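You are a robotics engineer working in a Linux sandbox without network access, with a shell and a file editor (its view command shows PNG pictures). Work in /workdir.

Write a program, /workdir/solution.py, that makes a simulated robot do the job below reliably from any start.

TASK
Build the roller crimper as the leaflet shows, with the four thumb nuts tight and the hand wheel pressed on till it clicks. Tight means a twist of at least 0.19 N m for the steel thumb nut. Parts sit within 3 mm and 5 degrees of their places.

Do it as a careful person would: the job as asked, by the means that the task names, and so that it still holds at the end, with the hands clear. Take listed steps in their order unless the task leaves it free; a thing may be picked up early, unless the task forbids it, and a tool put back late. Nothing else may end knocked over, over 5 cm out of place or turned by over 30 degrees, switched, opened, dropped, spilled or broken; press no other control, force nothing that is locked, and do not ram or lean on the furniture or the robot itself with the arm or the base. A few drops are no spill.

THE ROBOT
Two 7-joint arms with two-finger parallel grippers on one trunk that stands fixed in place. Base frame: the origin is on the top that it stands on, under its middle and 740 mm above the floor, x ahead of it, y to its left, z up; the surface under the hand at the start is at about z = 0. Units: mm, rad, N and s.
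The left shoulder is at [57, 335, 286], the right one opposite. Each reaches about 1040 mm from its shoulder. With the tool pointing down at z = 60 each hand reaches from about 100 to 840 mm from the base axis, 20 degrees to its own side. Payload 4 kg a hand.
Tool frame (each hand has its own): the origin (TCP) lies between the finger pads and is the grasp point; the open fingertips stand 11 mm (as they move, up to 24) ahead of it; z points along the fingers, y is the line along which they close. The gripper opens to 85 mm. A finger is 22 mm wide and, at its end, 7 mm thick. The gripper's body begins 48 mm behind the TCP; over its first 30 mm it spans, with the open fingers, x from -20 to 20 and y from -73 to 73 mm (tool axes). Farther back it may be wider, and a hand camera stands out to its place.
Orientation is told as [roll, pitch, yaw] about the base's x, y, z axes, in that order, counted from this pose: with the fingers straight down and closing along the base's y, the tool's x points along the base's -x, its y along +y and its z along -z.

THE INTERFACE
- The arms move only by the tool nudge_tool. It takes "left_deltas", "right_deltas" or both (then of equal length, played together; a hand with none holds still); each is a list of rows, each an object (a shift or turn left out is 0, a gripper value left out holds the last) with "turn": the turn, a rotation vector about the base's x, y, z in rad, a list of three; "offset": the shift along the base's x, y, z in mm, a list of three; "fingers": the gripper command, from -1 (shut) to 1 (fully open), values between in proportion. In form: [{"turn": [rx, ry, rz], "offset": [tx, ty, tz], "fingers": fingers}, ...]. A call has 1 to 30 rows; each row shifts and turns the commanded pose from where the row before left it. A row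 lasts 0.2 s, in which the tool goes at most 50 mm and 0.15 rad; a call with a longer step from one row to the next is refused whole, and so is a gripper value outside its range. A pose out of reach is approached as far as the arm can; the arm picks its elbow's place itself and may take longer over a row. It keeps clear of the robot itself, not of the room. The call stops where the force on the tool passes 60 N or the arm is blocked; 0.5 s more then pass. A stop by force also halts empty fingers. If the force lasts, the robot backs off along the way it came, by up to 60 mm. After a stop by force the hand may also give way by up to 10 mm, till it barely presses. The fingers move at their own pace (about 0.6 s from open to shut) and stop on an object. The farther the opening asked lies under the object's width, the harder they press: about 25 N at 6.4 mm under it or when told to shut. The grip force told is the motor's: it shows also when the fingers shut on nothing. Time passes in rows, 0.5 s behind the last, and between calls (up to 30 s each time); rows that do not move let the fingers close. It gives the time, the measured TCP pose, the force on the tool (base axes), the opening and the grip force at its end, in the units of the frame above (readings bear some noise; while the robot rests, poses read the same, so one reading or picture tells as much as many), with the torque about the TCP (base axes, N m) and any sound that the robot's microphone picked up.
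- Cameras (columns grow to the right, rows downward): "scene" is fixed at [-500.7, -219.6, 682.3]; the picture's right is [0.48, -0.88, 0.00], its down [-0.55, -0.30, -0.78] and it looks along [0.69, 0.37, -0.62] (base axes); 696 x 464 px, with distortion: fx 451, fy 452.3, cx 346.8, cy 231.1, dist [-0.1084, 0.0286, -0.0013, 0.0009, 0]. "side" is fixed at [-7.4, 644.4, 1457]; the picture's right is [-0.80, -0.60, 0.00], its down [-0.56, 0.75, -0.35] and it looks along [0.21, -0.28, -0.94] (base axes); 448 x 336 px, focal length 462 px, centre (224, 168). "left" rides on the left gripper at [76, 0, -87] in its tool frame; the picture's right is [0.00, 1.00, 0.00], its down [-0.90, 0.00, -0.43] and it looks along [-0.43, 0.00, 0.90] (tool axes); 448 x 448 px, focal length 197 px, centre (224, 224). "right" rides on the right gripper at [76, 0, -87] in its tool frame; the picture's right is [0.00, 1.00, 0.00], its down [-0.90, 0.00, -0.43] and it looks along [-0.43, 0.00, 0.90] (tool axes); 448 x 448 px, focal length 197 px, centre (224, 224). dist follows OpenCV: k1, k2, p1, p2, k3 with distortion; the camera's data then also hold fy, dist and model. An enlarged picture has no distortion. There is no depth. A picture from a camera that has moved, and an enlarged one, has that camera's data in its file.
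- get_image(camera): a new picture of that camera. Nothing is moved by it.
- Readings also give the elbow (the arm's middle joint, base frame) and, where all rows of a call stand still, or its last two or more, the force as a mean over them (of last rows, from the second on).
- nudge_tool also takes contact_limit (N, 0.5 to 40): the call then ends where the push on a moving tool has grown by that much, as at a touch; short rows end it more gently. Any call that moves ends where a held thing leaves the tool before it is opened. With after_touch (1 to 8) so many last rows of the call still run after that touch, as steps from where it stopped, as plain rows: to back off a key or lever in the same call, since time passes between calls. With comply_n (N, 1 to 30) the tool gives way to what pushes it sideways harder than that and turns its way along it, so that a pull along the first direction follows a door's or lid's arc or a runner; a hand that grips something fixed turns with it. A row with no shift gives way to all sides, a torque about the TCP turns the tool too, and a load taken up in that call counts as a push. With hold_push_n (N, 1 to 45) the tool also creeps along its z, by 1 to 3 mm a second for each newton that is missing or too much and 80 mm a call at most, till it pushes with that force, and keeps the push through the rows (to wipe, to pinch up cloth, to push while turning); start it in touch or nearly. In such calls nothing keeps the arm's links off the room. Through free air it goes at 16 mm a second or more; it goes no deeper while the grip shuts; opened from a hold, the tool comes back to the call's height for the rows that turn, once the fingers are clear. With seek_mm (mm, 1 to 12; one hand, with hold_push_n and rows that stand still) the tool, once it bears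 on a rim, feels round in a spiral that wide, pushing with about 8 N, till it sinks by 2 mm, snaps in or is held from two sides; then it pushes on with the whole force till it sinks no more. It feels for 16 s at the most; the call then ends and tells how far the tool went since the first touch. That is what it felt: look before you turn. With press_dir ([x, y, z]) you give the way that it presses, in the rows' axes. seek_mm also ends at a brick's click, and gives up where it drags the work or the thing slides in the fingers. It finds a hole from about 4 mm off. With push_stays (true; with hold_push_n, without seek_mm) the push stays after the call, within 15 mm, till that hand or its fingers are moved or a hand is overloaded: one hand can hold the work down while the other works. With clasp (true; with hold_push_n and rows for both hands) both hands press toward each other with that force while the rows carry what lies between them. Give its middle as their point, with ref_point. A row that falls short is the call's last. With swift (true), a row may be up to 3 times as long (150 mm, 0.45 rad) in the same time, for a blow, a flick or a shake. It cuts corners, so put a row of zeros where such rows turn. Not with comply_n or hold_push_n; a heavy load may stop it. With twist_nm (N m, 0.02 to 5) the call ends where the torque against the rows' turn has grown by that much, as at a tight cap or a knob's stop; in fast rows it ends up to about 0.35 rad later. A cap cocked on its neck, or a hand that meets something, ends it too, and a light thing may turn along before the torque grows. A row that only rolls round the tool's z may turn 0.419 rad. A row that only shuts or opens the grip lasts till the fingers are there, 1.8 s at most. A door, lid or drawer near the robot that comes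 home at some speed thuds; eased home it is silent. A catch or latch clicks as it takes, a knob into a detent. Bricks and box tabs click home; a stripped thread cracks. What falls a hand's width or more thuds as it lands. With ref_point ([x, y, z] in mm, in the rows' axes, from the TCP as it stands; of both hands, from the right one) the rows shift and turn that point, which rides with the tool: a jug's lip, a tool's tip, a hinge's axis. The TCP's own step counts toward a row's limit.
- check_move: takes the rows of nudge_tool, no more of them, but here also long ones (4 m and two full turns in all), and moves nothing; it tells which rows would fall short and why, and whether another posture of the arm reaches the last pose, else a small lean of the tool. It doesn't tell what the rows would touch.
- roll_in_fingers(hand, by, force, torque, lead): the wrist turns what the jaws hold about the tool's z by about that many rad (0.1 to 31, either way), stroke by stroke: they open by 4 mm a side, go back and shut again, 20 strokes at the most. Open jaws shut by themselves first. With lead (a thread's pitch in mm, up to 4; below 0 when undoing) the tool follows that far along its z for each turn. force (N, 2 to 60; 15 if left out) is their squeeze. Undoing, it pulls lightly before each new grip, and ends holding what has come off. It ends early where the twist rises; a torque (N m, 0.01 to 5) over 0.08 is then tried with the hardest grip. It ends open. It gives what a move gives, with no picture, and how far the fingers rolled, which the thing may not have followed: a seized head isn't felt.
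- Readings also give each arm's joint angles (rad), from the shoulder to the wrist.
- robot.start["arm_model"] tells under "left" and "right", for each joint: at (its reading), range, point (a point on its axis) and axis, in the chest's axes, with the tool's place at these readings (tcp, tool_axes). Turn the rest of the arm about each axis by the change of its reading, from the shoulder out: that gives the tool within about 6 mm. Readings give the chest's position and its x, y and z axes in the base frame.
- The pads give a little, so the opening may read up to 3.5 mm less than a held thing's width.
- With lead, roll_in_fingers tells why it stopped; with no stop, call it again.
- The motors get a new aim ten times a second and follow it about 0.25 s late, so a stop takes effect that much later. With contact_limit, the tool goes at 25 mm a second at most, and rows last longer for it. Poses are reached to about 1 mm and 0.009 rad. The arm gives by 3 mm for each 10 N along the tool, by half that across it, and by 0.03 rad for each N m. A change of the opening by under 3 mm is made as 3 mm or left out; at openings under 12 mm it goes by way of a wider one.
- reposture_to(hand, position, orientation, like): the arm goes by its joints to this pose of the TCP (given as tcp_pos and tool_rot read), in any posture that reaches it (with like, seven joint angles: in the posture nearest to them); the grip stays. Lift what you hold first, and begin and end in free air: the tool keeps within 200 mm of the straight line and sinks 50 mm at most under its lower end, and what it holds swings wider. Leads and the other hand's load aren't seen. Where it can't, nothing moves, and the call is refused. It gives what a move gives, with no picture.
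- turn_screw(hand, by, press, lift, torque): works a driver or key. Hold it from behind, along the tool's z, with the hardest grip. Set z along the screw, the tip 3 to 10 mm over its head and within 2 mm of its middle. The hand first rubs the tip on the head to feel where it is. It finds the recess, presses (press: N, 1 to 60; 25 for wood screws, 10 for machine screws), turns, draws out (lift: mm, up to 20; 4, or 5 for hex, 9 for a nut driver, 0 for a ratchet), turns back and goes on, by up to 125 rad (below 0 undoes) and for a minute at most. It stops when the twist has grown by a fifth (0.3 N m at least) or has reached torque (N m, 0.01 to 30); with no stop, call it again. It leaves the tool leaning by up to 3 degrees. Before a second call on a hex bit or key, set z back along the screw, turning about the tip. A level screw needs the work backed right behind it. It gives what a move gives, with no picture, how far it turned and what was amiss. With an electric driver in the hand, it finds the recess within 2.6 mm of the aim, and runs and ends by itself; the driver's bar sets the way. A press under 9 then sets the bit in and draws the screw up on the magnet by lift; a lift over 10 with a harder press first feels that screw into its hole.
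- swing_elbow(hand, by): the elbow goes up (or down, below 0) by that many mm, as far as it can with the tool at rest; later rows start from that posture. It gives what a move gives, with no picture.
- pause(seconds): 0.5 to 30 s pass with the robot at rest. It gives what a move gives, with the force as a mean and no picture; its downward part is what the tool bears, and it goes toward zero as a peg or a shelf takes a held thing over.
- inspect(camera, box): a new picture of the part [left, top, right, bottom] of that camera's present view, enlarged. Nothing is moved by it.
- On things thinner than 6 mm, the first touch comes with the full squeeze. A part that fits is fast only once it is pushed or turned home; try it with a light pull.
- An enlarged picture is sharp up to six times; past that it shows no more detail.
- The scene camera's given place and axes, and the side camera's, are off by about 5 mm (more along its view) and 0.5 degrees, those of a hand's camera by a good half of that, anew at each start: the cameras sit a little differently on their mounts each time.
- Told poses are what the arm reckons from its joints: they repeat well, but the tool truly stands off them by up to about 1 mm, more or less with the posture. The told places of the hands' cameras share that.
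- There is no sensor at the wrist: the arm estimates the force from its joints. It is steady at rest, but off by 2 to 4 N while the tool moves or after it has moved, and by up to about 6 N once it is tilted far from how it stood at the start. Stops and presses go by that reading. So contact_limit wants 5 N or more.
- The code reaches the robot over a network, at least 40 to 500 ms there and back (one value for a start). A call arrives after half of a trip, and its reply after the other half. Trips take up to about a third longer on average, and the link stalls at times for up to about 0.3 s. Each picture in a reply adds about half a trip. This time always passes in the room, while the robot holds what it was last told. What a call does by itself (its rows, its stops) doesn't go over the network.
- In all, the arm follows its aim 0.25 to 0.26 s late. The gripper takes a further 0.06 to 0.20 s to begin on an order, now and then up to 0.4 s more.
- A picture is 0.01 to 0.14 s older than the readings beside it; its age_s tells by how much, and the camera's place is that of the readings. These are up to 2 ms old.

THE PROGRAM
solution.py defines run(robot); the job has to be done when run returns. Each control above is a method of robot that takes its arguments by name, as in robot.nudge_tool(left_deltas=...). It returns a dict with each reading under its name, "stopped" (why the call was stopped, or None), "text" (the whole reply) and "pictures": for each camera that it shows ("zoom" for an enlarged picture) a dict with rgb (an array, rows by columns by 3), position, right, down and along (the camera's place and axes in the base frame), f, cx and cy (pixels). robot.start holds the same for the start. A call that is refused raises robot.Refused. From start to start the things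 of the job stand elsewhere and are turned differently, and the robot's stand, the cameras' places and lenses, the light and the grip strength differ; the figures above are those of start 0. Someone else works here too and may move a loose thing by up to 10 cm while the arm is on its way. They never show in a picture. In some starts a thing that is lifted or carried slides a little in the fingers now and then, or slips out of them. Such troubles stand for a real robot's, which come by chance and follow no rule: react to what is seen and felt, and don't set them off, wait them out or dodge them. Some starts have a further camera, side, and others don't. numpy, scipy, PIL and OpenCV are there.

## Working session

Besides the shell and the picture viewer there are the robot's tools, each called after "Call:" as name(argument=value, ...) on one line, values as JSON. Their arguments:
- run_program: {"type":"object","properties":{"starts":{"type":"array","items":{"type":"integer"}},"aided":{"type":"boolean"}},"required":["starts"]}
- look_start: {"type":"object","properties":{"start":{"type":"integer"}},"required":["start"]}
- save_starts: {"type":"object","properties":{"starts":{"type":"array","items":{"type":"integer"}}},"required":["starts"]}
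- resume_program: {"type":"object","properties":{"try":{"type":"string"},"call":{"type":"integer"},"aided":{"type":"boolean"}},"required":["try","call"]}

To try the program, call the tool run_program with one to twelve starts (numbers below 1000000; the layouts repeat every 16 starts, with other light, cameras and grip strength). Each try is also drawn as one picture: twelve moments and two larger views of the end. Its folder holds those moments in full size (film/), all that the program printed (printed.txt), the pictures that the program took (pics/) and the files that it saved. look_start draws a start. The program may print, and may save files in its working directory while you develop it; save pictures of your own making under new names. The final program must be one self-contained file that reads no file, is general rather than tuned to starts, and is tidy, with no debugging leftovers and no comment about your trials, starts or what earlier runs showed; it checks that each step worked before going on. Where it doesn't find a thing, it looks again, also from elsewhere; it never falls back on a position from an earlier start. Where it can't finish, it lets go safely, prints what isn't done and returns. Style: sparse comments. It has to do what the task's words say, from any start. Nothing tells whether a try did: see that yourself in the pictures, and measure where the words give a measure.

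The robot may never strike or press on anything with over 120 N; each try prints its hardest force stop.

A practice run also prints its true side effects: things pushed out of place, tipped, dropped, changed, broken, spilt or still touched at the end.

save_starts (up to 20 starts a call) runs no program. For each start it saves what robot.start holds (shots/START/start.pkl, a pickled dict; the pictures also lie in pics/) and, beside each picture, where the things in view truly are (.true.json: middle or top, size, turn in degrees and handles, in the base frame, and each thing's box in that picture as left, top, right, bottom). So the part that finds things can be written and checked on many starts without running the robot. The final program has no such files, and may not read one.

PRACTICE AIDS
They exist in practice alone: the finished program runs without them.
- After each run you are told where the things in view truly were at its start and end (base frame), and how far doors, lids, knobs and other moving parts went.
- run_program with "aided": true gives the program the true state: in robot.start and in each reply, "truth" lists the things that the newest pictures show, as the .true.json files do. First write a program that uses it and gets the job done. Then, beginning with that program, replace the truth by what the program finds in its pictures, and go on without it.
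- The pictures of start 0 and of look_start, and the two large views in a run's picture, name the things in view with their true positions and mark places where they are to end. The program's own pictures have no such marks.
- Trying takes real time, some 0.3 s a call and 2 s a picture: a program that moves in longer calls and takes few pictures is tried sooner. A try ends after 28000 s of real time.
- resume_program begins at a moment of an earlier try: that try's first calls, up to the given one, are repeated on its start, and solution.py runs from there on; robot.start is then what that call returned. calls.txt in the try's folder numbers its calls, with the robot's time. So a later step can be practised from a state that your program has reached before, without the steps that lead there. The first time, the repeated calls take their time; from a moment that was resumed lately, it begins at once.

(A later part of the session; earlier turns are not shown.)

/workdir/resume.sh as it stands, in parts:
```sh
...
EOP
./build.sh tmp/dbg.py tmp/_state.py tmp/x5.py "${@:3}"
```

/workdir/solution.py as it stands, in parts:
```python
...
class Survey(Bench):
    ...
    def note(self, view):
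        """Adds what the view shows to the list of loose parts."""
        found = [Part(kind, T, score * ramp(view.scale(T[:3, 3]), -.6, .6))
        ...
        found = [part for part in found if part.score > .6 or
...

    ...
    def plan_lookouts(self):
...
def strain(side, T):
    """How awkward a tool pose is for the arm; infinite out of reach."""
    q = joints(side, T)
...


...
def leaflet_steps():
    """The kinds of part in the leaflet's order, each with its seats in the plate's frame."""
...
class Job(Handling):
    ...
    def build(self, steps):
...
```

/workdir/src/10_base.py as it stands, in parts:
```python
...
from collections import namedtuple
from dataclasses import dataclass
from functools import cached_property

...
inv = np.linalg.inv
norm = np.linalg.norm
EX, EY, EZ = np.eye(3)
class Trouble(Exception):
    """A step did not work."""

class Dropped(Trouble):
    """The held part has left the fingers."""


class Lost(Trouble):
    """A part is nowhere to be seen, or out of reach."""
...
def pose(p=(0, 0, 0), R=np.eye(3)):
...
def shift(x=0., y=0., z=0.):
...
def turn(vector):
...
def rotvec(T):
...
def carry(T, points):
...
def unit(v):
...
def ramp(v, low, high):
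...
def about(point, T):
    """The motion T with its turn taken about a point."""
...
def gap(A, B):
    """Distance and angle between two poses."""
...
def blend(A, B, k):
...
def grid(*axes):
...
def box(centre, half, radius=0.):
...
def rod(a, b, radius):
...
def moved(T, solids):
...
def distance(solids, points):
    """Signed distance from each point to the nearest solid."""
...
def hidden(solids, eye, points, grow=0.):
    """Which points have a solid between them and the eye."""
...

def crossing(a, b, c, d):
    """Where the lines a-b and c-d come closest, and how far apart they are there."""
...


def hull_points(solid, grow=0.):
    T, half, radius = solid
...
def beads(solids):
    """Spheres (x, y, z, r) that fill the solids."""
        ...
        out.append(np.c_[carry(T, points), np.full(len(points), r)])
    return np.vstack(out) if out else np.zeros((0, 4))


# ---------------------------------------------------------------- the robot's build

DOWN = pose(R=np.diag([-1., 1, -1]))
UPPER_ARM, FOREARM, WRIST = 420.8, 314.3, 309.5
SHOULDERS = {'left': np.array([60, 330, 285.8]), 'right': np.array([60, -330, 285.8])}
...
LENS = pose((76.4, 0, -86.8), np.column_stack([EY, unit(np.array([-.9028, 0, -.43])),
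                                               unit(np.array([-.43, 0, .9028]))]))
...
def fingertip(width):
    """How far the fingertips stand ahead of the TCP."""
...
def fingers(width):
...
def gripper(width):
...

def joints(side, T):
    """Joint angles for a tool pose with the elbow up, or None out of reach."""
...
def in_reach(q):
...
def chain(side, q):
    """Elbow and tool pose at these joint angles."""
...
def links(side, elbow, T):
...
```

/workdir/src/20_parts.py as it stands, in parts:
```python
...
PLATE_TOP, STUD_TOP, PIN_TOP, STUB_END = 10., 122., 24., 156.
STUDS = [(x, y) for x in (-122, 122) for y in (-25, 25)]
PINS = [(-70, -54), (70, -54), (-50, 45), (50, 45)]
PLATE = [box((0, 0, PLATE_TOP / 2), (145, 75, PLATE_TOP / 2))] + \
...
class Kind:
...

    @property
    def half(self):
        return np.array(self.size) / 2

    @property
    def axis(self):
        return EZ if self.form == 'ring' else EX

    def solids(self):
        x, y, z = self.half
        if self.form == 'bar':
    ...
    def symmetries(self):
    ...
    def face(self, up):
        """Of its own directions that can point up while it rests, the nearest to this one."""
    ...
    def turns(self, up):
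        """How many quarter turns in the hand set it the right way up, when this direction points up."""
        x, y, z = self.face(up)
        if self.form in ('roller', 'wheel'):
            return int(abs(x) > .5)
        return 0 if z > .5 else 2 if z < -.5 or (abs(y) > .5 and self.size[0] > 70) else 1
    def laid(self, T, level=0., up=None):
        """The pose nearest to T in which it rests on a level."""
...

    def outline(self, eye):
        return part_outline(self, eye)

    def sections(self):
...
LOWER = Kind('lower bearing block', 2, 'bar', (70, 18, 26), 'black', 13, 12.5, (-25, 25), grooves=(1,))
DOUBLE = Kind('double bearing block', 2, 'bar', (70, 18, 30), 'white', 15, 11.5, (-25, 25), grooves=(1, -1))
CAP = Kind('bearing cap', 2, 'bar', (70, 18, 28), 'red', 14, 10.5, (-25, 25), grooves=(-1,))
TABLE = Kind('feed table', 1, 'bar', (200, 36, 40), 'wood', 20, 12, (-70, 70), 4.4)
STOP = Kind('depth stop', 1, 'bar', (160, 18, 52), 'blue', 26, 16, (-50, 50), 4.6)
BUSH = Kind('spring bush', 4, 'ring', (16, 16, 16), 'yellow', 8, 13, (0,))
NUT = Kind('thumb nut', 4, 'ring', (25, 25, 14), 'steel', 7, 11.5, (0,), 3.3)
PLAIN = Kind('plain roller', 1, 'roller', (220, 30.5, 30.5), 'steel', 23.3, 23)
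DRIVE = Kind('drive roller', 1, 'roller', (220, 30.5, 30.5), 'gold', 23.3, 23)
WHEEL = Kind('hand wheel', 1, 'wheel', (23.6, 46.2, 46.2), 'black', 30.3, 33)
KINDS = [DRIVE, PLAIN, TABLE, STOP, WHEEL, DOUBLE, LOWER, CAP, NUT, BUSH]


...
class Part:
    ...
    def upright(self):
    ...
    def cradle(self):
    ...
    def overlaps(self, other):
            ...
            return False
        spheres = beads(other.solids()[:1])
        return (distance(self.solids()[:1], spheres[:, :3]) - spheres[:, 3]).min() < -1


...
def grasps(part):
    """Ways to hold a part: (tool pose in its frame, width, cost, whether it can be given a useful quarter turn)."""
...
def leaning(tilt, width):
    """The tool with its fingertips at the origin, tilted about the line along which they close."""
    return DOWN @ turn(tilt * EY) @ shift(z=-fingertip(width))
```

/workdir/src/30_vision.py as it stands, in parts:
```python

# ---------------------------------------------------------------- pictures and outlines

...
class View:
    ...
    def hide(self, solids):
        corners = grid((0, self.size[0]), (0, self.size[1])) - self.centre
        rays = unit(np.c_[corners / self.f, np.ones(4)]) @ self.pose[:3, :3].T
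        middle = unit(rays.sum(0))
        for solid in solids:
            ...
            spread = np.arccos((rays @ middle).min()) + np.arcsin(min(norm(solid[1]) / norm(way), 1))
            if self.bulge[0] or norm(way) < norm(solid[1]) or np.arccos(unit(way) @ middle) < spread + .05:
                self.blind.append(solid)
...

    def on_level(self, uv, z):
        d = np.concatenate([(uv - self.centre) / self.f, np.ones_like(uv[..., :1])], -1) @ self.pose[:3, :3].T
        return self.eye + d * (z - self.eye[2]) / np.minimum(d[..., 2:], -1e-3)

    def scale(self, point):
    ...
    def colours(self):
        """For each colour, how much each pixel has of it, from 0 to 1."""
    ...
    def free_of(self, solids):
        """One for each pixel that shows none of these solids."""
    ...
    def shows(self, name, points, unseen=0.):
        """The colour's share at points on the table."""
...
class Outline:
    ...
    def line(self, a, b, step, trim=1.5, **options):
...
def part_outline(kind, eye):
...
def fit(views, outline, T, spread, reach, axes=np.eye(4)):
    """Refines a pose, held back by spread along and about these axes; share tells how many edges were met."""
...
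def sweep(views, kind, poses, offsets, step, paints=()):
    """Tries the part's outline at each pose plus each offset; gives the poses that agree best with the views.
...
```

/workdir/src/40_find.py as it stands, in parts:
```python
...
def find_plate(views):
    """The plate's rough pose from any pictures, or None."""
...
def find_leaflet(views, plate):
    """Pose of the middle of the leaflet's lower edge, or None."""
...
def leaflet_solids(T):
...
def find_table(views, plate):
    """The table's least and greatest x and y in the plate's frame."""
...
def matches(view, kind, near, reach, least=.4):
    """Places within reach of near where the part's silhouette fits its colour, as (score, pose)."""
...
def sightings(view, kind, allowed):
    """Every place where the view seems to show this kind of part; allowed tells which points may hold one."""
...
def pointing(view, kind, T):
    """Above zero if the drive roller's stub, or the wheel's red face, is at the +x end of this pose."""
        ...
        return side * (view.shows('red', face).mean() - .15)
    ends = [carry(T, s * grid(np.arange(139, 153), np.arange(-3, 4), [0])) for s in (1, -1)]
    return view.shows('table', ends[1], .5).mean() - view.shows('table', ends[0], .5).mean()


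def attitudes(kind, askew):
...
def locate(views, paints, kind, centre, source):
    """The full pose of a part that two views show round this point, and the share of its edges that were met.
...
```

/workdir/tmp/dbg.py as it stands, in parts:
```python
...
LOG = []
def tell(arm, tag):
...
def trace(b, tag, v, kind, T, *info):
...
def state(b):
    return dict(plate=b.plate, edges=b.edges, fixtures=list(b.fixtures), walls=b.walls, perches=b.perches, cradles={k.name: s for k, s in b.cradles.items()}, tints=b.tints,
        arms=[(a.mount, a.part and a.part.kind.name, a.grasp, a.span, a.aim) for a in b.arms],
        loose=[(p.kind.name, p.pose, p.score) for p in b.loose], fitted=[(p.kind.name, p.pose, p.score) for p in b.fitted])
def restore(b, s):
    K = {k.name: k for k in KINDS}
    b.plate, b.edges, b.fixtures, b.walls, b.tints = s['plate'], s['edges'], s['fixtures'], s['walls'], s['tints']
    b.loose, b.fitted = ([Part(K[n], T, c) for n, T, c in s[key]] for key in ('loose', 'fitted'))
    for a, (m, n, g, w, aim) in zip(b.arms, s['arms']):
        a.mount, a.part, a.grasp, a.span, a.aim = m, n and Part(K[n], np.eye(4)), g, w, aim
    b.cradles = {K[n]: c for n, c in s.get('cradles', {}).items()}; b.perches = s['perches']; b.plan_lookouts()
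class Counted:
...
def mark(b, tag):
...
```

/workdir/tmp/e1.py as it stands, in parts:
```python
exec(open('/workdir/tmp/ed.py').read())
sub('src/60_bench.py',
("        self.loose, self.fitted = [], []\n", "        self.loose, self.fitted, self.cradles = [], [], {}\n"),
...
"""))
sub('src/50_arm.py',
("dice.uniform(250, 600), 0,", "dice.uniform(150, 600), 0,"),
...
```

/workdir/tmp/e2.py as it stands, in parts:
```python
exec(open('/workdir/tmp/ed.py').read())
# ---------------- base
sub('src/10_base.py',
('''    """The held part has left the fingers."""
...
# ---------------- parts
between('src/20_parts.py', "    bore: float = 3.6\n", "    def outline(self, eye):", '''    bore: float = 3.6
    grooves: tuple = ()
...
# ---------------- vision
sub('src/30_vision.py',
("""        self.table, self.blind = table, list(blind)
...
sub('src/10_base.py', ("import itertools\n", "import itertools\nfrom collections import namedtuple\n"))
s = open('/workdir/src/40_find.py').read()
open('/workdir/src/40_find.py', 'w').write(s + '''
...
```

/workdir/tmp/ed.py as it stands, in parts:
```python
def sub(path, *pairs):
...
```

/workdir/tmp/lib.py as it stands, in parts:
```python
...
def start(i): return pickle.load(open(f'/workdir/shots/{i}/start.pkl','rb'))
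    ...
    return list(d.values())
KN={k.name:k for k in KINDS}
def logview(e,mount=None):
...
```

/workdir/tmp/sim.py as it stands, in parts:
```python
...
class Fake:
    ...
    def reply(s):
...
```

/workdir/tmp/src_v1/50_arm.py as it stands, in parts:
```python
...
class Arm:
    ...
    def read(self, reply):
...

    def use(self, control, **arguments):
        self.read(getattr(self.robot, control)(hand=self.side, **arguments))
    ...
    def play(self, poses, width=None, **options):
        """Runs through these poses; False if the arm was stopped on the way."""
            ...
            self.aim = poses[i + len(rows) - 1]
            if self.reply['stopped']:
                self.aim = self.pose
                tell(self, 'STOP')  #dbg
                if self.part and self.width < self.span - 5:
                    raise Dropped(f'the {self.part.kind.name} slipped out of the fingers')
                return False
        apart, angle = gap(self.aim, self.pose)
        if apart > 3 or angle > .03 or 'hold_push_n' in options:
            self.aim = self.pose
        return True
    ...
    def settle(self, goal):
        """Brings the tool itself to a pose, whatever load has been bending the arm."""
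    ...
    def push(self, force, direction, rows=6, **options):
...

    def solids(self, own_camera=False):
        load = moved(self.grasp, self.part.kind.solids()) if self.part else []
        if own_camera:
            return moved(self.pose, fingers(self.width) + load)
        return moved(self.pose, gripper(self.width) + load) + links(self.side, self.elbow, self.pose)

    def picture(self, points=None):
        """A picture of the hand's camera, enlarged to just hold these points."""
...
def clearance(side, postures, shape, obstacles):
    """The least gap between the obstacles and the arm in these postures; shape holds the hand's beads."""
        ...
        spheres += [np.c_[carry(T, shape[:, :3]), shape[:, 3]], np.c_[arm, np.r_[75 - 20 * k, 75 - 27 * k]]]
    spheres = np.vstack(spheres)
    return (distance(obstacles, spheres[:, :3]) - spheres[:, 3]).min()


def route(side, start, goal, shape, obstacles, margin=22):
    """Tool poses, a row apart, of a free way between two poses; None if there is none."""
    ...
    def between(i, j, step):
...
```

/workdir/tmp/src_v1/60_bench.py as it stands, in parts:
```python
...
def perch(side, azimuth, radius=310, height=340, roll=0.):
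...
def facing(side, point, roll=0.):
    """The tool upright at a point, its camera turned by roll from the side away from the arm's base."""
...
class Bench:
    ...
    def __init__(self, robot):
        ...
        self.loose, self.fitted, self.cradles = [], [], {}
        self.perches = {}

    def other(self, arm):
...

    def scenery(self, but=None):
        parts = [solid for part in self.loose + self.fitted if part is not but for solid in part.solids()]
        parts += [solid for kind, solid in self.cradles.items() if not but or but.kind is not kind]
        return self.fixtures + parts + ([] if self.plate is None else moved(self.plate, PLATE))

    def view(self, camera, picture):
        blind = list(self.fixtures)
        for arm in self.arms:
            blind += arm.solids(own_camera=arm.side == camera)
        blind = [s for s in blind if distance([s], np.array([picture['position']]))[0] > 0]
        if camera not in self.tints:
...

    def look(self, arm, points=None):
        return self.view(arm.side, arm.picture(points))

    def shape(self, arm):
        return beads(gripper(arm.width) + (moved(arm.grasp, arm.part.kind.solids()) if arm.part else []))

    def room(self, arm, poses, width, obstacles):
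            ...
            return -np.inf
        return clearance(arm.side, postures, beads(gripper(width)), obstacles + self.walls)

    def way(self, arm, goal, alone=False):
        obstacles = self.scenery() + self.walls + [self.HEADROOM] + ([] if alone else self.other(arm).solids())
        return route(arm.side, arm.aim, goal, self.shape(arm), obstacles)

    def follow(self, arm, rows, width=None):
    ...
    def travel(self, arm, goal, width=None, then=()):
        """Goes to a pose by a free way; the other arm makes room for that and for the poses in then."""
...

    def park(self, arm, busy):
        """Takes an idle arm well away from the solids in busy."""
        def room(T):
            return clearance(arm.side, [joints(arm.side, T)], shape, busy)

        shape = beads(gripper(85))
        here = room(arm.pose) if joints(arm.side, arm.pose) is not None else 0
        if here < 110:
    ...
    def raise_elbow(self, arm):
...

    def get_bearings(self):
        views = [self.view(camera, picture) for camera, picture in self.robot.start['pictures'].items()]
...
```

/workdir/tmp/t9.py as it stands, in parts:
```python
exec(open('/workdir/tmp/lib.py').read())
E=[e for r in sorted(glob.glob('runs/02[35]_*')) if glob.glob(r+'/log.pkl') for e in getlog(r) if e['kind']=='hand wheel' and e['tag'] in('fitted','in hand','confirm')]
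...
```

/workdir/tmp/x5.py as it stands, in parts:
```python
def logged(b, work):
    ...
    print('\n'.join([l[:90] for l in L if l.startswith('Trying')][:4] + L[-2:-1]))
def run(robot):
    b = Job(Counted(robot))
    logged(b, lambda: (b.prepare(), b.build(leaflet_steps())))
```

```bash
cd /workdir && grep -v STOP runs/025_start1/log.txt | cut -c1-170 | sed -n 1,75p; echo ......; grep -h "held thing" runs/025_*/log.txt | cut -c1-150
```

```text
## lower bearing block call 22 t 66.6
plan lower bearing block left [490. -25.] 0.32 0.0 32 True
   measure 0 0.93
   fitted 1 0.92 [-2.82  3.65]
   shut 81.6 err [ 0.5 -0.9  0.1] [ 0.  2. -0.] z 37.8 F [-0.5  0.3  1.2] w 18.2  
   in hand 2 0.78 [ 1.85  0.98 -0.97] [-1.63 -5.68 -1.16]
   slid 3 0.77 [ 1.91  0.97 -1.04] [-2.16 -6.77 -1.66]
   plate 4 0.99 [ 1.23 -1.37] [-4.07]
   insert 0.0 0.0 left [-0.05  0.12 96.11] 92.1 err [0. 0. 0.] [ 0. -0.  0.] z 144.9 F [-0.1  1.6  1.8] w 18.2 stopped in row 7 (left hand): the force on the tool changed
     on [-0.12  0.27 95.92] 93.4 err [0. 0. 0.] [-0. -0.  0.] z 144.7 F [0.2 1.7 2. ] w 18.2 stopped in row 3 (left hand): the force on the tool changed by as much as was
     on [-0.12  0.22 95.93] 94.8 err [0. 0. 0.] [-0.  0. -0.] z 144.7 F [-0.9  2.4  3.4] w 18.2 stopped in row 4 (left hand): the force on the tool changed by as much as 
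     push [-0.05  0.22 96.01] 96.7 err [0. 0. 0.] [-0.  0.  0.] z 144.8 F [0.  3.2 5.1] w 18.2  
     on [ 0.3   0.52 95.01] 97.8 err [0. 0. 0.] [0. 0. 0.] z 143.8 F [-0.3  3.2  0.8] w 18.2 stopped in row 3 (left hand): the force on the tool changed by as much as was
   insert 1.6 0.0 left [  2.48   0.23 110.83] 101.2 err [0. 0. 0.] [ 0. -0.  0.] z 159.6 F [-1.4  0.8  1.3] w 18.2 stopped in row 3 (left hand): the force on the tool cha
     push [  1.7    0.43 105.32] 103.0 err [0. 0. 0.] [0. 0. 0.] z 154.1 F [1.5 0.9 1.3] w 18.2  
     on [ 1.53 -0.57 95.62] 104.6 err [0. 0. 0.] [-0.  0. -0.] z 144.4 F [0.2 1.7 2.7] w 18.2 stopped in row 5 (left hand): the force on the tool changed by as much as wa
   insert 0.8 1.4 left [ 0.05  0.9  95.92] 108.8 err [0. 0. 0.] [-0. -0. -0.] z 144.7 F [-0.1  1.3  1.8] w 18.2 stopped in row 7 (left hand): the force on the tool change
     on [ 0.05  0.9  95.92] 110.1 err [0. 0. 0.] [-0. -0. -0.] z 144.7 F [0.1 1.1 1.7] w 18.2 stopped in row 3 (left hand): the force on the tool changed by as much as wa
     on [ 0.05  0.9  95.92] 111.5 err [0. 0. 0.] [-0. -0. -0.] z 144.7 F [0.3 0.5 1.8] w 18.2 stopped in row 4 (left hand): the force on the tool changed by as much as wa
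     push [ 0.05  0.9  95.92] 113.3 err [0. 0. 0.] [-0. -0. -0.] z 144.7 F [-0.7  0.9  6.6] w 18.2  
     on [ 0.05  0.9  95.92] 114.5 err [0. 0. 0.] [-0. -0. -0.] z 144.7 F [0.7 1.3 2.2] w 18.2 stopped in row 3 (left hand): the force on the tool changed by as much as wa
   insert -0.8 1.4 left [ 0.07  1.32 96.11] 118.5 err [0. 0. 0.] [-0. -0. -0.] z 144.9 F [0.7 2.  2.3] w 18.2 stopped in row 7 (left hand): the force on the tool changed 
     on [-0.05  1.32 95.92] 119.8 err [0. 0. 0.] [-0. -0. -0.] z 144.7 F [0.6 2.  1.5] w 18.2 stopped in row 3 (left hand): the force on the tool changed by as much as wa
     on [ 0.05  1.32 95.92] 121.3 err [0. 0. 0.] [-0. -0. -0.] z 144.7 F [0.6 2.  1.3] w 18.2 stopped in row 4 (left hand): the force on the tool changed by as much as wa
     push [-0.05  1.32 95.92] 123.1 err [0. 0. 0.] [-0. -0. -0.] z 144.7 F [-0.3  2.3  5.7] w 18.2  
     on [-0.05  1.32 95.92] 124.3 err [0. 0. 0.] [-0. -0. -0.] z 144.7 F [0.6 2.2 0.6] w 18.2 stopped in row 2 (left hand): the force on the tool changed by as much as wa
   insert -1.6 0.0 left [-0.1   0.82 95.62] 128.4 err [0. 0. 0.] [0. 0. 0.] z 144.4 F [-1.2  1.2  1.5] w 18.2 stopped in row 7 (left hand): the force on the tool changed 
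     on [-0.1   0.59 95.62] 129.7 err [0. 0. 0.] [-0. -0. -0.] z 144.4 F [-0.8  0.4  2.2] w 18.2 stopped in row 3 (left hand): the force on the tool changed by as much as
     on [-0.1   0.64 95.62] 131.1 err [0. 0. 0.] [-0. -0.  0.] z 144.4 F [ 0.4 -0.4  1.4] w 18.2 stopped in row 4 (left hand): the force on the tool changed by as much as
     push [-0.1   0.64 95.62] 132.9 err [0. 0. 0.] [-0. -0.  0.] z 144.4 F [-1.9 -0.1  6.6] w 18.2  
     on [ 0.1   0.74 95.12] 134.0 err [0. 0. 0.] [-0. -0.  0.] z 143.9 F [-1.3  1.   0.9] w 18.2 stopped in row 2 (left hand): the force on the tool changed by as much as
   insert -0.8 -1.4 left [ -0.14  -1.49 110.81] 137.4 err [0. 0. 0.] [ 0.  0. -0.] z 159.6 F [-1.1  0.9  1.6] w 18.2 stopped in row 4 (left hand): the force on the tool c
     push [ -0.39  -1.49 110.81] 139.3 err [0. 0. 0.] [ 0. -0.  0.] z 159.6 F [-2.1  1.1  6.4] w 18.2  
   insert 0.8 -1.4 left [ 0.43 -0.44 95.94] 143.1 err [0. 0. 0.] [ 0.  0. -0.] z 144.7 F [-0.7  0.2  2.1] w 18.2 stopped in row 7 (left hand): the force on the tool chang
     on [ 1.33 -0.04  0.14] 150.9 err [-0.9 -0.4  1.1] [ 0.  0. -1.] z 48.9 F [ 0.5 -2.6  1.3] w 18.2  
   confirm 5 0.87 [-2.77 -0.8  -2.66] [ 3.84 11.85 -4.81]
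## lower bearing block call 78 t 154.3
plan lower bearing block right [493. 187.] 0.35 0.0 32 True
   measure 6 0.91
   fitted 7 0.97 [ 5.02 -1.37]
   shut 168.2 err [ 0.7 -0.8 -0. ] [ 5.  3. -0.] z 37.7 F [ 0.  -0.7  1.1] w 18.2  
   in hand 8 0.71 [-0.8 -0.2 -1.1] [-0.95 -3.88  3.19]
   slid 9 0.71 [-0.84 -0.2  -1.17] [-1.84 -3.55  3.2 ]
   plate 10 1.0 [0.2  0.31] [-0.25]
   insert 0.0 0.0 left [ 0.11  0.81 95.89] 178.9 err [0. 0. 0.] [-0. -0. -0.] z 144.7 F [-1.2 -1.   2.8] w 18.2 stopped in row 8 (right hand): the force on the tool chang
     on [ 0.11  0.91 95.99] 180.3 err [0. 0. 0.] [-0. -0. -0.] z 144.8 F [-0.8 -1.   2.2] w 18.2 stopped in row 4 (right hand): the force on the tool changed by as much a
     on [ 0.11  0.91 95.89] 181.9 err [0. 0. 0.] [-0. -0. -0.] z 144.7 F [-0.5 -0.9  2.2] w 18.2 stopped in row 5 (right hand): the force on the tool changed by as much a
     push [ 0.11  0.91 95.89] 183.7 err [0. 0. 0.] [-0. -0. -0.] z 144.7 F [-1.2 -1.5  5.8] w 18.2  
     on [ 0.11  0.91 95.89] 184.9 err [0. 0. 0.] [-0. -0. -0.] z 144.7 F [-0.4 -1.2  1.7] w 18.2 stopped in row 3 (right hand): the force on the tool changed by as much a
   insert 1.6 0.0 left [  1.23   0.43 111.09] 188.3 err [0. 0. 0.] [ 0.  0. -0.] z 159.9 F [-0.2 -0.9  2.8] w 18.2 stopped in row 3 (right hand): the force on the tool ch
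     push [  1.54   0.63 110.99] 190.1 err [0. 0. 0.] [-0. -0.  0.] z 159.8 F [-0.9 -1.3  6.3] w 18.2  
   insert 0.8 1.4 left [  0.33   1.21 110.59] 193.2 err [0. 0. 0.] [ 0.  0. -0.] z 159.4 F [-0.3 -1.2  2.4] w 18.2 stopped in row 4 (right hand): the force on the tool ch
     push [  0.29   1.21 110.39] 195.0 err [0. 0. 0.] [-0.  0.  0.] z 159.2 F [-1.2 -2.   6.1] w 18.2  
   insert -0.8 1.4 left [-0.49  0.98 95.89] 198.8 err [0. 0. 0.] [-0.  0. -0.] z 144.7 F [-0.9 -1.7  3.9] w 18.2 stopped in row 7 (right hand): the force on the tool chan
     on [-0.99  0.98 95.89] 200.2 err [0. 0. 0.] [-0.  0. -0.] z 144.7 F [-1.1 -1.5  3.8] w 18.2 stopped in row 4 (right hand): the force on the tool changed by as much a
     on [-0.89  0.98 95.89] 201.8 err [0. 0. 0.] [-0.  0. -0.] z 144.7 F [-0.7 -1.6  3.3] w 18.2 stopped in row 5 (right hand): the force on the tool changed by as much a
     push [-0.79  1.03 95.89] 203.6 err [0. 0. 0.] [0. 0. 0.] z 144.7 F [-1.4 -3.8  5.4] w 18.2  
     on [-0.89  0.98 95.89] 204.8 err [0. 0. 0.] [-0.  0. -0.] z 144.7 F [-0.6 -1.9  2.9] w 18.2 stopped in row 3 (right hand): the force on the tool changed by as much a
   insert -1.6 0.0 left [-1.49 -0.22 95.89] 209.0 err [0. 0. 0.] [ 0. -0. -0.] z 144.7 F [-0.1 -0.5  2.3] w 18.2 stopped in row 8 (right hand): the force on the tool chan
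     on [-1.49 -0.19 95.89] 210.4 err [0. 0. 0.] [0. 0. 0.] z 144.7 F [-0.2 -0.7  1.9] w 18.2 stopped in row 4 (right hand): the force on the tool changed by as much as w
     on [-1.39 -0.01  1.79] 218.3 err [0.1 0.2 2.8] [-1.  0. -0.] z 50.6 F [1.4 1.3 3.4] w 18.2  
     push [-1.31 -0.11 -1.01] 220.2 err [0. 0. 0.] [ 0. -0.  0.] z 47.8 F [1.9 0.8 6.2] w 18.2  
   confirm 11 0.88 [-1.43 -0.56 -2.09] [ 1.87  9.16 -5.27]
## plain roller call 121 t 223.6
plan plain roller left [365. 348.] 0.39 0.0 44.5 True
   measure 12 0.95
   fitted 13 0.59 [-2.28 -2.52]
   shut 233.5 err [-0.5 -1.5 -0.2] [4. 2. 4.] z 38.9 F [0.4 2.2 0.9] w 29.0  
   in hand 14 0.83 [ 0.72 -0.6   1.33] [ 0.    6.96 -3.91]
   slid 15 0.71 [ 4.63 -0.12 -1.02] [ 0.1  74.46  3.94]
   plate 16 1.0 [ 1.44 -1.44] [-4.12]
   insert 0.0 0.0 left [-0.22  0.7   0.83] 248.8 err [ 0.2 -1.2  2. ] [ 3. -2.  6.] z 51.1 F [-1.3  2.8  3.9] w 29.0  
   confirm 17 0.9 [ 1.83 -0.18 -2.04] [ 0.    3.15 -1.55]
## double bearing block call 138 t 252.6
plan double bearing block left [ 155. -137.] 0.13 0.0 32 True
......
   STOP 448.5 err [0. 0. 0.] [ 0.  0. -0.] z 127.3 F [-0.4 -1.5 -0.5] w 0.0 stopped in row 1 (left hand): the held thing left the tool; the commanded 
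   STOP 238.0 err [0. 0. 0.] [0. 0. 0.] z 137.5 F [-0.3 -1.8 -1.4] w 0.0 stopped in row 4 (left hand): the held thing left the tool; the commanded pos
   STOP 619.0 err [0. 0. 0.] [-0.  0.  0.] z 108.8 F [-0.6  0.8 -2.1] w 0.0 stopped in row 1 (left hand): the held thing left the tool; the commanded 
   STOP 644.8 err [0. 0. 0.] [-0. -0. -0.] z 175.1 F [ 0.  -0.5 -2.5] w 0.0 stopped in row 18 (left hand): the held thing left the tool; the commanded
   STOP 752.4 err [0. 0. 0.] [-0. -0.  0.] z 184.3 F [ 1.8 -1.1 -0.6] w 0.0 stopped in row 4 (left hand): the held thing left the tool; the commanded 
   STOP 765.9 err [0. 0. 0.] [-0. -0. -0.] z 187.8 F [ 2.6 -0.3 -0.8] w 0.0 stopped in row 4 (left hand): the held thing left the tool; the commanded 
   STOP 711.2 err [0. 0. 0.] [ 0. -0.  0.] z 112.7 F [-1.2  1.3 -0.4] w 0.0 stopped in row 5 (left hand): the held thing left the tool; the commanded 
   STOP 125.1 err [0. 0. 0.] [ 0. -0.  0.] z 172.8 F [-1.3 -0.5 -1.3] w 0.0 stopped in row 4 (left hand): the held thing left the tool; the commanded 
   STOP 358.5 err [0. 0. 0.] [-0.  0. -0.] z 124.1 F [ 1.  -0.1 -0.9] w 0.0 stopped in row 3 (left hand): the held thing left the tool; the commanded 
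   STOP 316.7 err [0. 0. 0.] [ 0. -0.  0.] z 142.3 F [-1.6 -0.3 -0.7] w 0.0 stopped in row 4 (left hand): the held thing left the tool; the commanded 
```

```bash
cd /workdir && grep -v STOP runs/025_start10/log.txt | cut -c1-170 | sed -n 1,45p; python3 - <<'E'
import glob,re,collections
C=collections.defaultdict(list)
for f in sorted(glob.glob('runs/025_*/log.txt')):
    k=None;n=0;row=[]
    for l in open(f):
        if l.startswith('##'):
            if k and n: C[k].append(n); row.append(n)
            k=l[3:].split(' call')[0]; n=0
        if l.startswith('   insert'): n+=1
    print(f,row)
print(dict(C))
E
```

```text
## lower bearing block call 30 t 87.4
plan lower bearing block left [ 402. -239.] 0.19 0.0 32 True
   measure 0 0.95
   fitted 1 0.86 [-0.14 -2.2 ]
   shut 104.2 err [-0.4  0.3  1.1] [ 1. -3. -2.] z 38.8 F [-2.  -0.4  1.1] w 18.2  
   in hand 2 0.81 [ 0.02 -1.08 -0.84] [-1.87 -7.21 -3.39]
   slid 3 0.79 [ 0.02 -1.05 -0.84] [-2.59 -7.44 -2.2 ]
   plate 4 0.99 [-1.58 -0.24] [-8.56]
   insert 0.0 0.0 left [ 0.53  0.81 -0.64] 120.3 err [-1.1  0.2  0.7] [ 5.  1. -3.] z 49.0 F [-2.6 -0.8  0.6] w 18.2  
   confirm 5 0.81 [ 0.22  0.9  -2.44] [  0.86   8.47 -10.55]
## lower bearing block call 47 t 123.7
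plan lower bearing block right [186. 181.] 0.33 0.0 32 True
   measure 6 0.92
   fitted 7 0.89 [-1.47  0.51]
   shut 139.0 err [-0.4 -0.1  0.7] [-0.  0. -3.] z 38.4 F [0.5 2.2 1.1] w 18.2  
   in hand 8 0.81 [-0.43  0.47 -0.55] [4.03 1.25 4.32]
   slid 9 0.81 [-0.45  0.49 -0.59] [5.97 1.74 4.27]
   plate 10 1.0 [ 0.26 -0.84] [0.5]
   insert 0.0 0.0 left [ 0.12 -0.3  96.45] 149.0 err [0. 0. 0.] [ 0.  0. -0.] z 145.4 F [1.4 0.6 1.6] w 18.2 stopped in row 8 (right hand): the force on the tool changed 
     on [-0.08  0.   95.95] 150.4 err [0. 0. 0.] [ 0.  0. -0.] z 144.9 F [0.6 1.2 0.6] w 18.2 stopped in row 4 (right hand): the force on the tool changed by as much as w
     on [-0.2  -0.15  0.15] 158.3 err [-0.2 -0.1  1.2] [-2. -3. -1.] z 49.1 F [0.1 1.3 1.3] w 18.2  
   confirm 11 0.77 [-1.32 -0.65 -2.33] [-5.1   7.16  0.64]
## plain roller call 67 t 161.8
plan plain roller left [350. 344.] 0.81 0.1 44.5 True
   measure 12 0.91
   fitted 13 0.63 [0.44 1.86]
   shut 173.0 err [ 0.5 -0.5  1.3] [-4. -1.  1.] z 41.4 F [-0.8  0.4  2.1] w 29.7  
   in hand 14 0.83 [-1.01 -0.44  1.57] [-0.    0.28 -9.7 ]
   slid 15 0.7 [ 1.45  0.21 -1.15] [ 0.02 76.6   0.8 ]
   plate 16 1.0 [-1.14 -0.13] [-9.04]
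   insert 0.0 0.0 left [0.47 0.37 1.28] 189.5 err [0. 0. 0.] [ 0.  0. -0.] z 53.8 F [-0.6 -1.3 -1.9] w 29.0 stopped in row 6 (left hand): the force on the tool changed by
   confirm 17 0.9 [-0.88  0.34 -1.02] [ -0.02  -3.03 -12.95]
## double bearing block call 84 t 192.4
plan double bearing block left [  64. -115.] 0.31 0.0 32 True
   measure 18 0.92
   fitted 19 1.0 [-1.82 -5.38]
   shut 205.4 err [ 0.4 -0.6  0.4] [-3. -2.  2.] z 43.1 F [-1.4 -0.7  2.9] w 18.2  
   in hand 20 0.98 [ 0.02 -1.04 -0.7 ] [-1.01 -1.81 -2.33]
   slid 21 0.98 [ 0.07 -1.05 -0.77] [-1.37 -2.9  -2.34]
   plate 22 1.0 [-1.31 -0.15] [-8.38]
   insert 0.0 0.0 left [-0.36 -0.02 -0.7 ] 220.1 err [ 0.9 -0.9  0.9] [ 3. -1.  1.] z 79.1 F [ 0.1 -1.3  3.9] w 18.2  
   confirm 23 0.97 [ 0.94  1.41 -0.76] [ 0.27  6.29 -8.24]
## double bearing block call 101 t 222.9
plan double bearing block right [ 606. -112.] 9.5 0.4 84 False
   measure 24 []
runs/025_start0/log.txt [1, 3, 1, 1, 1, 1, 1]
runs/025_start1/log.txt [7, 5, 1, 1, 1, 1, 1, 4, 1, 1, 1]
runs/025_start10/log.txt [1, 1, 1, 1]
runs/025_start11/log.txt [1, 2, 1, 1, 1, 1, 1, 1, 1, 1, 1, 1, 1, 1, 1]
runs/025_start12/log.txt [1, 1, 1, 1, 1, 1, 1, 1, 1, 1, 1, 1, 1, 1, 1, 1, 1]
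runs/025_start13/log.txt [1, 2, 1, 7, 1, 1, 1, 1, 1, 1, 1, 1, 1, 1, 1, 1, 1, 1]
runs/025_start14/log.txt [1, 1, 1, 1, 1, 1, 1, 5, 1, 1, 1, 1, 1, 1, 1, 1]
runs/025_start3/log.txt []
runs/025_start4/log.txt [1, 1, 1, 1, 1, 1, 1, 1, 1, 1, 1, 1, 1, 1, 1, 1]
runs/025_start6/log.txt [1, 1, 1, 1, 1, 1]
runs/025_start7/log.txt [1, 1, 1, 1, 1, 1, 2, 1, 1, 1, 1, 1, 1, 1, 1, 1, 1]
runs/025_start9/log.txt [2, 1, 1, 1, 1, 1, 3, 1, 1, 1, 1, 1, 1, 1, 1, 1, 1]
{'lower bearing block': [1, 3, 7, 5, 1, 1, 1, 2, 1, 1, 1, 2, 1, 1, 1, 1, 1, 1, 1, 1, 2, 1], 'plain roller': [1, 1, 1, 1, 1, 1, 1, 1, 1, 1, 1], 'double bearing block': [1, 1, 1, 1, 1, 1, 1, 1, 1, 7, 1, 1, 1, 1, 1, 1, 1, 1, 1, 1, 1, 1], 'drive roller': [1, 1, 1, 1, 1, 1, 1, 1, 1, 1], 'bearing cap': [1, 1, 4, 1, 1, 1, 1, 1, 1, 1, 5, 1, 1, 2, 1, 3, 1], 'spring bush': [1, 1, 1, 1, 1, 1, 1, 1, 1, 1, 1, 1, 1, 1, 1, 1, 1, 1, 1, 1, 1, 1, 1, 1, 1, 1, 1, 1, 1, 1, 1], 'thumb nut': [1, 1, 1, 1, 1, 1, 1, 1, 1, 1, 1, 1, 1, 1, 1, 1, 1, 1, 1, 1, 1, 1, 1, 1, 1, 1, 1], 'feed table': [1, 1, 1, 1]}
```

```bash
cd /workdir && cat > tmp/e3.py <<'EOF'
exec(open('/workdir/tmp/ed.py').read())
sub('src/10_base.py',
("from dataclasses import dataclass\nfrom functools import cached_property", "from contextlib import contextmanager\nfrom dataclasses import dataclass\nfrom functools import cached_property, lru_cache"),
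('''class Dropped(Trouble):
    """The held part has left the fingers."""
''', '''class Astray(Trouble):
    """A part is not where it should be; place is where it was last."""

    def __init__(self, message, place):
        super().__init__(message)
        self.place = place
'''))
between('src/10_base.py', 'def crossing(', 'def hull_points', '''def meeting(rays, height):
    """The point where rays (origin, direction) meet, near this height if they leave that open; and the worst miss."""
    across = [np.eye(3) - np.outer(d, d) for _, d in rays]
    point = np.linalg.solve(sum(across) + .003 * np.outer(EZ, EZ),
                            sum(P @ o for P, (o, _) in zip(across, rays)) + .003 * height * EZ)
    return point, max(norm(P @ (point - o)) for P, (o, _) in zip(across, rays))


''')
sub('src/10_base.py',
('''    return np.vstack(out) if out else np.zeros((0, 4))
''', '''    return np.vstack(out)


def spacing(solids, spheres, T=np.eye(4)):
    """The least gap between the solids and the spheres, these carried by T."""
    return (distance(solids, carry(T, spheres[:, :3])) - spheres[:, 3]).min()
'''),
('''def joints(side, T):''', '''@lru_cache(None)
def hand(width):
    """The gripper as spheres, with the corners of its fingers."""
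    corners = np.vstack([hull_points(solid) for solid in fingers(width)[1:]])
    return np.r_[beads(gripper(width)), np.c_[corners, np.zeros(len(corners))]]


def joints(side, T):'''))

sub('src/20_parts.py',
('''PLATE = [box((0, 0, PLATE_TOP / 2), (145, 75, PLATE_TOP / 2))] + \\
        [rod((x, y, 0), (x, y, STUD_TOP), 3) for x, y in STUDS] + [rod((x, y, 0), (x, y, PIN_TOP), 3) for x, y in PINS]
''', '''SLAB = box((0, 0, PLATE_TOP / 2), (145, 75, PLATE_TOP / 2))
PEGS = [rod((x, y, 0), (x, y, top), 3) for places, top in ((STUDS, STUD_TOP), (PINS, PIN_TOP)) for x, y in places]
MARKS = [rod((x, -62, 0), (x, -62, PLATE_TOP), 8) for x in (-30, 0, 30)]
'''),
('''KINDS = [DRIVE, PLAIN, TABLE, STOP, WHEEL, DOUBLE, LOWER, CAP, NUT, BUSH]
''', '''

def block_seats(z):
    return [shift(x, 0, PLATE_TOP + z) @ turn(np.pi / 2 * EZ) for x in (-122, 122)]


def ring_seats(z):
    return [shift(x, y, PLATE_TOP + z) for x, y in STUDS]


# The leaflet's steps in their order, with the seats in the plate's frame.
SEATS = {LOWER: block_seats(13), PLAIN: [shift(z=PLATE_TOP + 26)], DOUBLE: block_seats(41),
         DRIVE: [shift(z=PLATE_TOP + 56)], CAP: block_seats(70), BUSH: ring_seats(92), NUT: ring_seats(107),
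         WHEEL: [shift(156, 0, PLATE_TOP + 56)], TABLE: [shift(0, -54, PLATE_TOP + 20)],
         STOP: [shift(0, 45, PLATE_TOP + 26)]}
'''),
('''    def solids(self):
        x, y, z = self.half''', '''    @property
    def cradled(self):
        return self.form in ('roller', 'wheel')

    def solids(self):
        x, y, z = self.half'''),
("        if self.form in ('roller', 'wheel'):\n            return int(abs(x) > .5)", "        if self.cradled:\n            return int(abs(x) > .5)"),
('''    def outline(self, eye):
        return part_outline(self, eye)
''', '''    def tidy(self, T):
        """The same pose, with a roller or wheel spun about its axis till its z points up."""
        return T @ turn(-np.arctan2(T[2, 1], T[2, 2]) * EX) if self.cradled and abs(T[2, 0]) < .9 else T

    def outline(self, eye):
        return part_outline(self, eye)
'''),
('''        spheres = beads(other.solids()[:1])
        return (distance(self.solids()[:1], spheres[:, :3]) - spheres[:, 3]).min() < -1
''', '''        return spacing(self.solids()[:1], beads(other.solids()[:1])) < -1
'''),
('''    return DOWN @ turn(tilt * EY) @ shift(z=-fingertip(width))
''', '''    return DOWN @ turn(tilt * EY) @ shift(z=-fingertip(width))
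'''))

sub('src/30_vision.py',
('''    def on_level(self, uv, z):
        d = np.concatenate([(uv - self.centre) / self.f, np.ones_like(uv[..., :1])], -1) @ self.pose[:3, :3].T
        return self.eye + d * (z - self.eye[2]) / np.minimum(d[..., 2:], -1e-3)
''', '''    def rays(self, uv):
        xy = bent = (uv - self.centre) / self.f
        for _ in range(3):
            r = (xy ** 2).sum(1, keepdims=True)
            xy = bent / (1 + self.bulge[0] * r + self.bulge[1] * r * r)
        return unit(np.c_[xy, np.ones(len(xy))]) @ self.pose[:3, :3].T

    def on_level(self, uv, z):
        d = self.rays(uv)
        return self.eye + d * (z - self.eye[2]) / np.minimum(d[:, 2:], -1e-3)
'''),
('''        corners = grid((0, self.size[0]), (0, self.size[1])) - self.centre
        rays = unit(np.c_[corners / self.f, np.ones(4)]) @ self.pose[:3, :3].T
''', '''        rays = self.rays(grid((0, self.size[0]), (0, self.size[1])))
'''),
("if self.bulge[0] or norm(way)", "if norm(way)"))

sub('src/40_find.py',
('''    ends = [carry(T, s * grid(np.arange(139, 153), np.arange(-3, 4), [0])) for s in (1, -1)]
    return view.shows('table', ends[1], .5).mean() - view.shows('table', ends[0], .5).mean()
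''', '''    ends = [carry(T, s * grid(np.arange(139, 153), np.arange(-3, 4), [0])) for s in (1, -1)]
    bare = [view.shows('table', end, .5).mean() + view.shows('green', end).mean() for end in ends]
    return bare[1] - bare[0]
'''))

sub('src/50_arm.py',
('''            if self.reply['stopped']:
                self.aim = self.pose
                tell(self, 'STOP')  #dbg
                if self.part and self.width < self.span - 5:
                    raise Dropped(f'the {self.part.kind.name} slipped out of the fingers')
                return False
''', '''            if self.reply['stopped']:
                self.aim = self.pose
                tell(self, 'STOP')  #dbg
            if self.part and (self.width < self.span - 5 or 'left the tool' in (self.reply['stopped'] or '')):
                part, self.part = self.part, None
                raise Astray(f'the {part.kind.name} slipped out of the fingers', self.held[:3, 3])
            if self.reply['stopped']:
                return False
'''),
('''    def use(self, control''', '''    @property
    def held(self):
        """The pose of the held part."""
        return self.pose @ self.grasp

    def use(self, control'''),
('''    def solids(self, own_camera=False):
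        load = moved(self.grasp, self.part.kind.solids()) if self.part else []
        if own_camera:
            return moved(self.pose, fingers(self.width) + load)
        return moved(self.pose, gripper(self.width) + load) + links(self.side, self.elbow, self.pose)
''', '''    def let_go(self, spare):
        part, self.part = self.part, None
        self.grip(self.span + spare)
        return part

    def load(self):
        return moved(self.grasp, self.part.kind.solids()) if self.part else []

    def solids(self):
        return moved(self.pose, gripper(self.width) + self.load()) + links(self.side, self.elbow, self.pose)
'''),
('''    spheres = np.vstack(spheres)
    return (distance(obstacles, spheres[:, :3]) - spheres[:, 3]).min()
''', '''    return spacing(obstacles, np.vstack(spheres))
'''))

sub('src/60_bench.py',
('''        self.perches = {}
''', '''        self.perches = {side: [] for side in SHOULDERS}
'''),
('''    def scenery(self, but=None):
        parts = [solid for part in self.loose + self.fitted if part is not but for solid in part.solids()]
        parts += [solid for kind, solid in self.cradles.items() if not but or but.kind is not kind]
        return self.fixtures + parts + ([] if self.plate is None else moved(self.plate, PLATE))

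    def view(self, camera, picture):
        blind = list(self.fixtures)
        for arm in self.arms:
            blind += arm.solids(own_camera=arm.side == camera)
''', '''    def built(self):
        pegs = [] if self.plate is None else moved(self.plate, PEGS)
        return pegs + [solid for part in self.fitted for solid in part.solids()]

    def scenery(self, but=None):
        return self.fixtures + self.built() + [s for part in self.loose if part is not but for s in part.solids()]

    def stands(self):
        """The plate itself and the cradles."""
        cradles = {part.kind: part.cradle() for part in self.loose if part.kind.cradled}
        return moved(self.plate, [SLAB]) + list({**cradles, **self.cradles}.values())

    def view(self, camera, picture, of_load=False):
        blind = list(self.fixtures)
        for arm in self.arms:
            own = moved(arm.pose, fingers(arm.width) + ([] if of_load else arm.load()))
            blind += own if arm.side == camera else arm.solids()
'''),
('''    def look(self, arm, points=None):
        return self.view(arm.side, arm.picture(points))

    def shape(self, arm):
        return beads(gripper(arm.width) + (moved(arm.grasp, arm.part.kind.solids()) if arm.part else []))
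''', '''    def look(self, arm, solids=(), margin=0., of_load=False):
        """A view of the hand's camera, enlarged to hold these solids."""
        points = np.vstack([hull_points(solid, margin) for solid in solids]) if solids else None
        return self.view(arm.side, arm.picture(points), of_load)
'''),
("return clearance(arm.side, postures, beads(gripper(width)), obstacles + self.walls)", "return clearance(arm.side, postures, hand(round(width)), obstacles + self.walls)"),
("return route(arm.side, arm.aim, goal, self.shape(arm), obstacles)", "return route(arm.side, arm.aim, goal, beads(gripper(arm.width) + arm.load()), obstacles)"),
('''    def park(self, arm, busy):''', '''    @contextmanager
    def visit(self, arm, above, goal, width=None):
        """Brings the hand to a pose above its goal, and back there afterwards whatever has happened."""
        self.travel(arm, above, width, [goal])
        try:
            yield
        finally:
            arm.line(pose(above[:3, 3], arm.aim[:3, :3]), 25)

    def park(self, arm, busy):'''),
('''            return clearance(arm.side, [joints(arm.side, T)], shape, busy)

        shape = beads(gripper(85))
''', '''            return clearance(arm.side, [joints(arm.side, T)], hand(85), busy)

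'''))
between('src/60_bench.py', '    def get_bearings(self):', None, '''    def overview(self):
        """More and more views of the table, the later ones from high above whatever may stand on it."""
        views = [self.view(camera, picture) for camera, picture in self.robot.start['pictures'].items()]
        for arm in self.arms:
            self.raise_elbow(arm)
        yield views
        self.walls = [box((0, 0, 0), (2000, 2000, 290))]
        for azimuth, roll, arm in itertools.product((0, .6, -.6), (1.5, -1.5), self.arms):
            rows = self.way(arm, perch(arm.side, azimuth, 420, 390, roll))
            if rows:
                self.follow(arm, rows)
                views.append(self.look(arm))
                yield views

    def get_bearings(self):
        for views in self.overview():
            plate = find_plate(views)
            leaflet = None if plate is None else find_leaflet(views, plate)
            if leaflet is not None:
                break
        else:
            raise Trouble('the base plate and the leaflet are not found')
        self.plate = plate
        self.edges = low, high = find_table(views, plate)
        self.fixtures += leaflet_solids(leaflet)
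        self.walls = moved(plate, [box((0, high[1] + 500, 0), (2000, 500, 2000)),
                                   box((low[0] - 600, 0, 0), (500, 2000, 2000)),
                                   box((high[0] + 600, 0, 0), (500, 2000, 2000)),
                                   box((0, low[1] - 650, 0), (2000, 500, 2000))])
        for arm in self.arms:
            perches = [perch(arm.side, a, radius) for a in np.arange(-2.7, 2.8, .3) for radius in (280, 460)]
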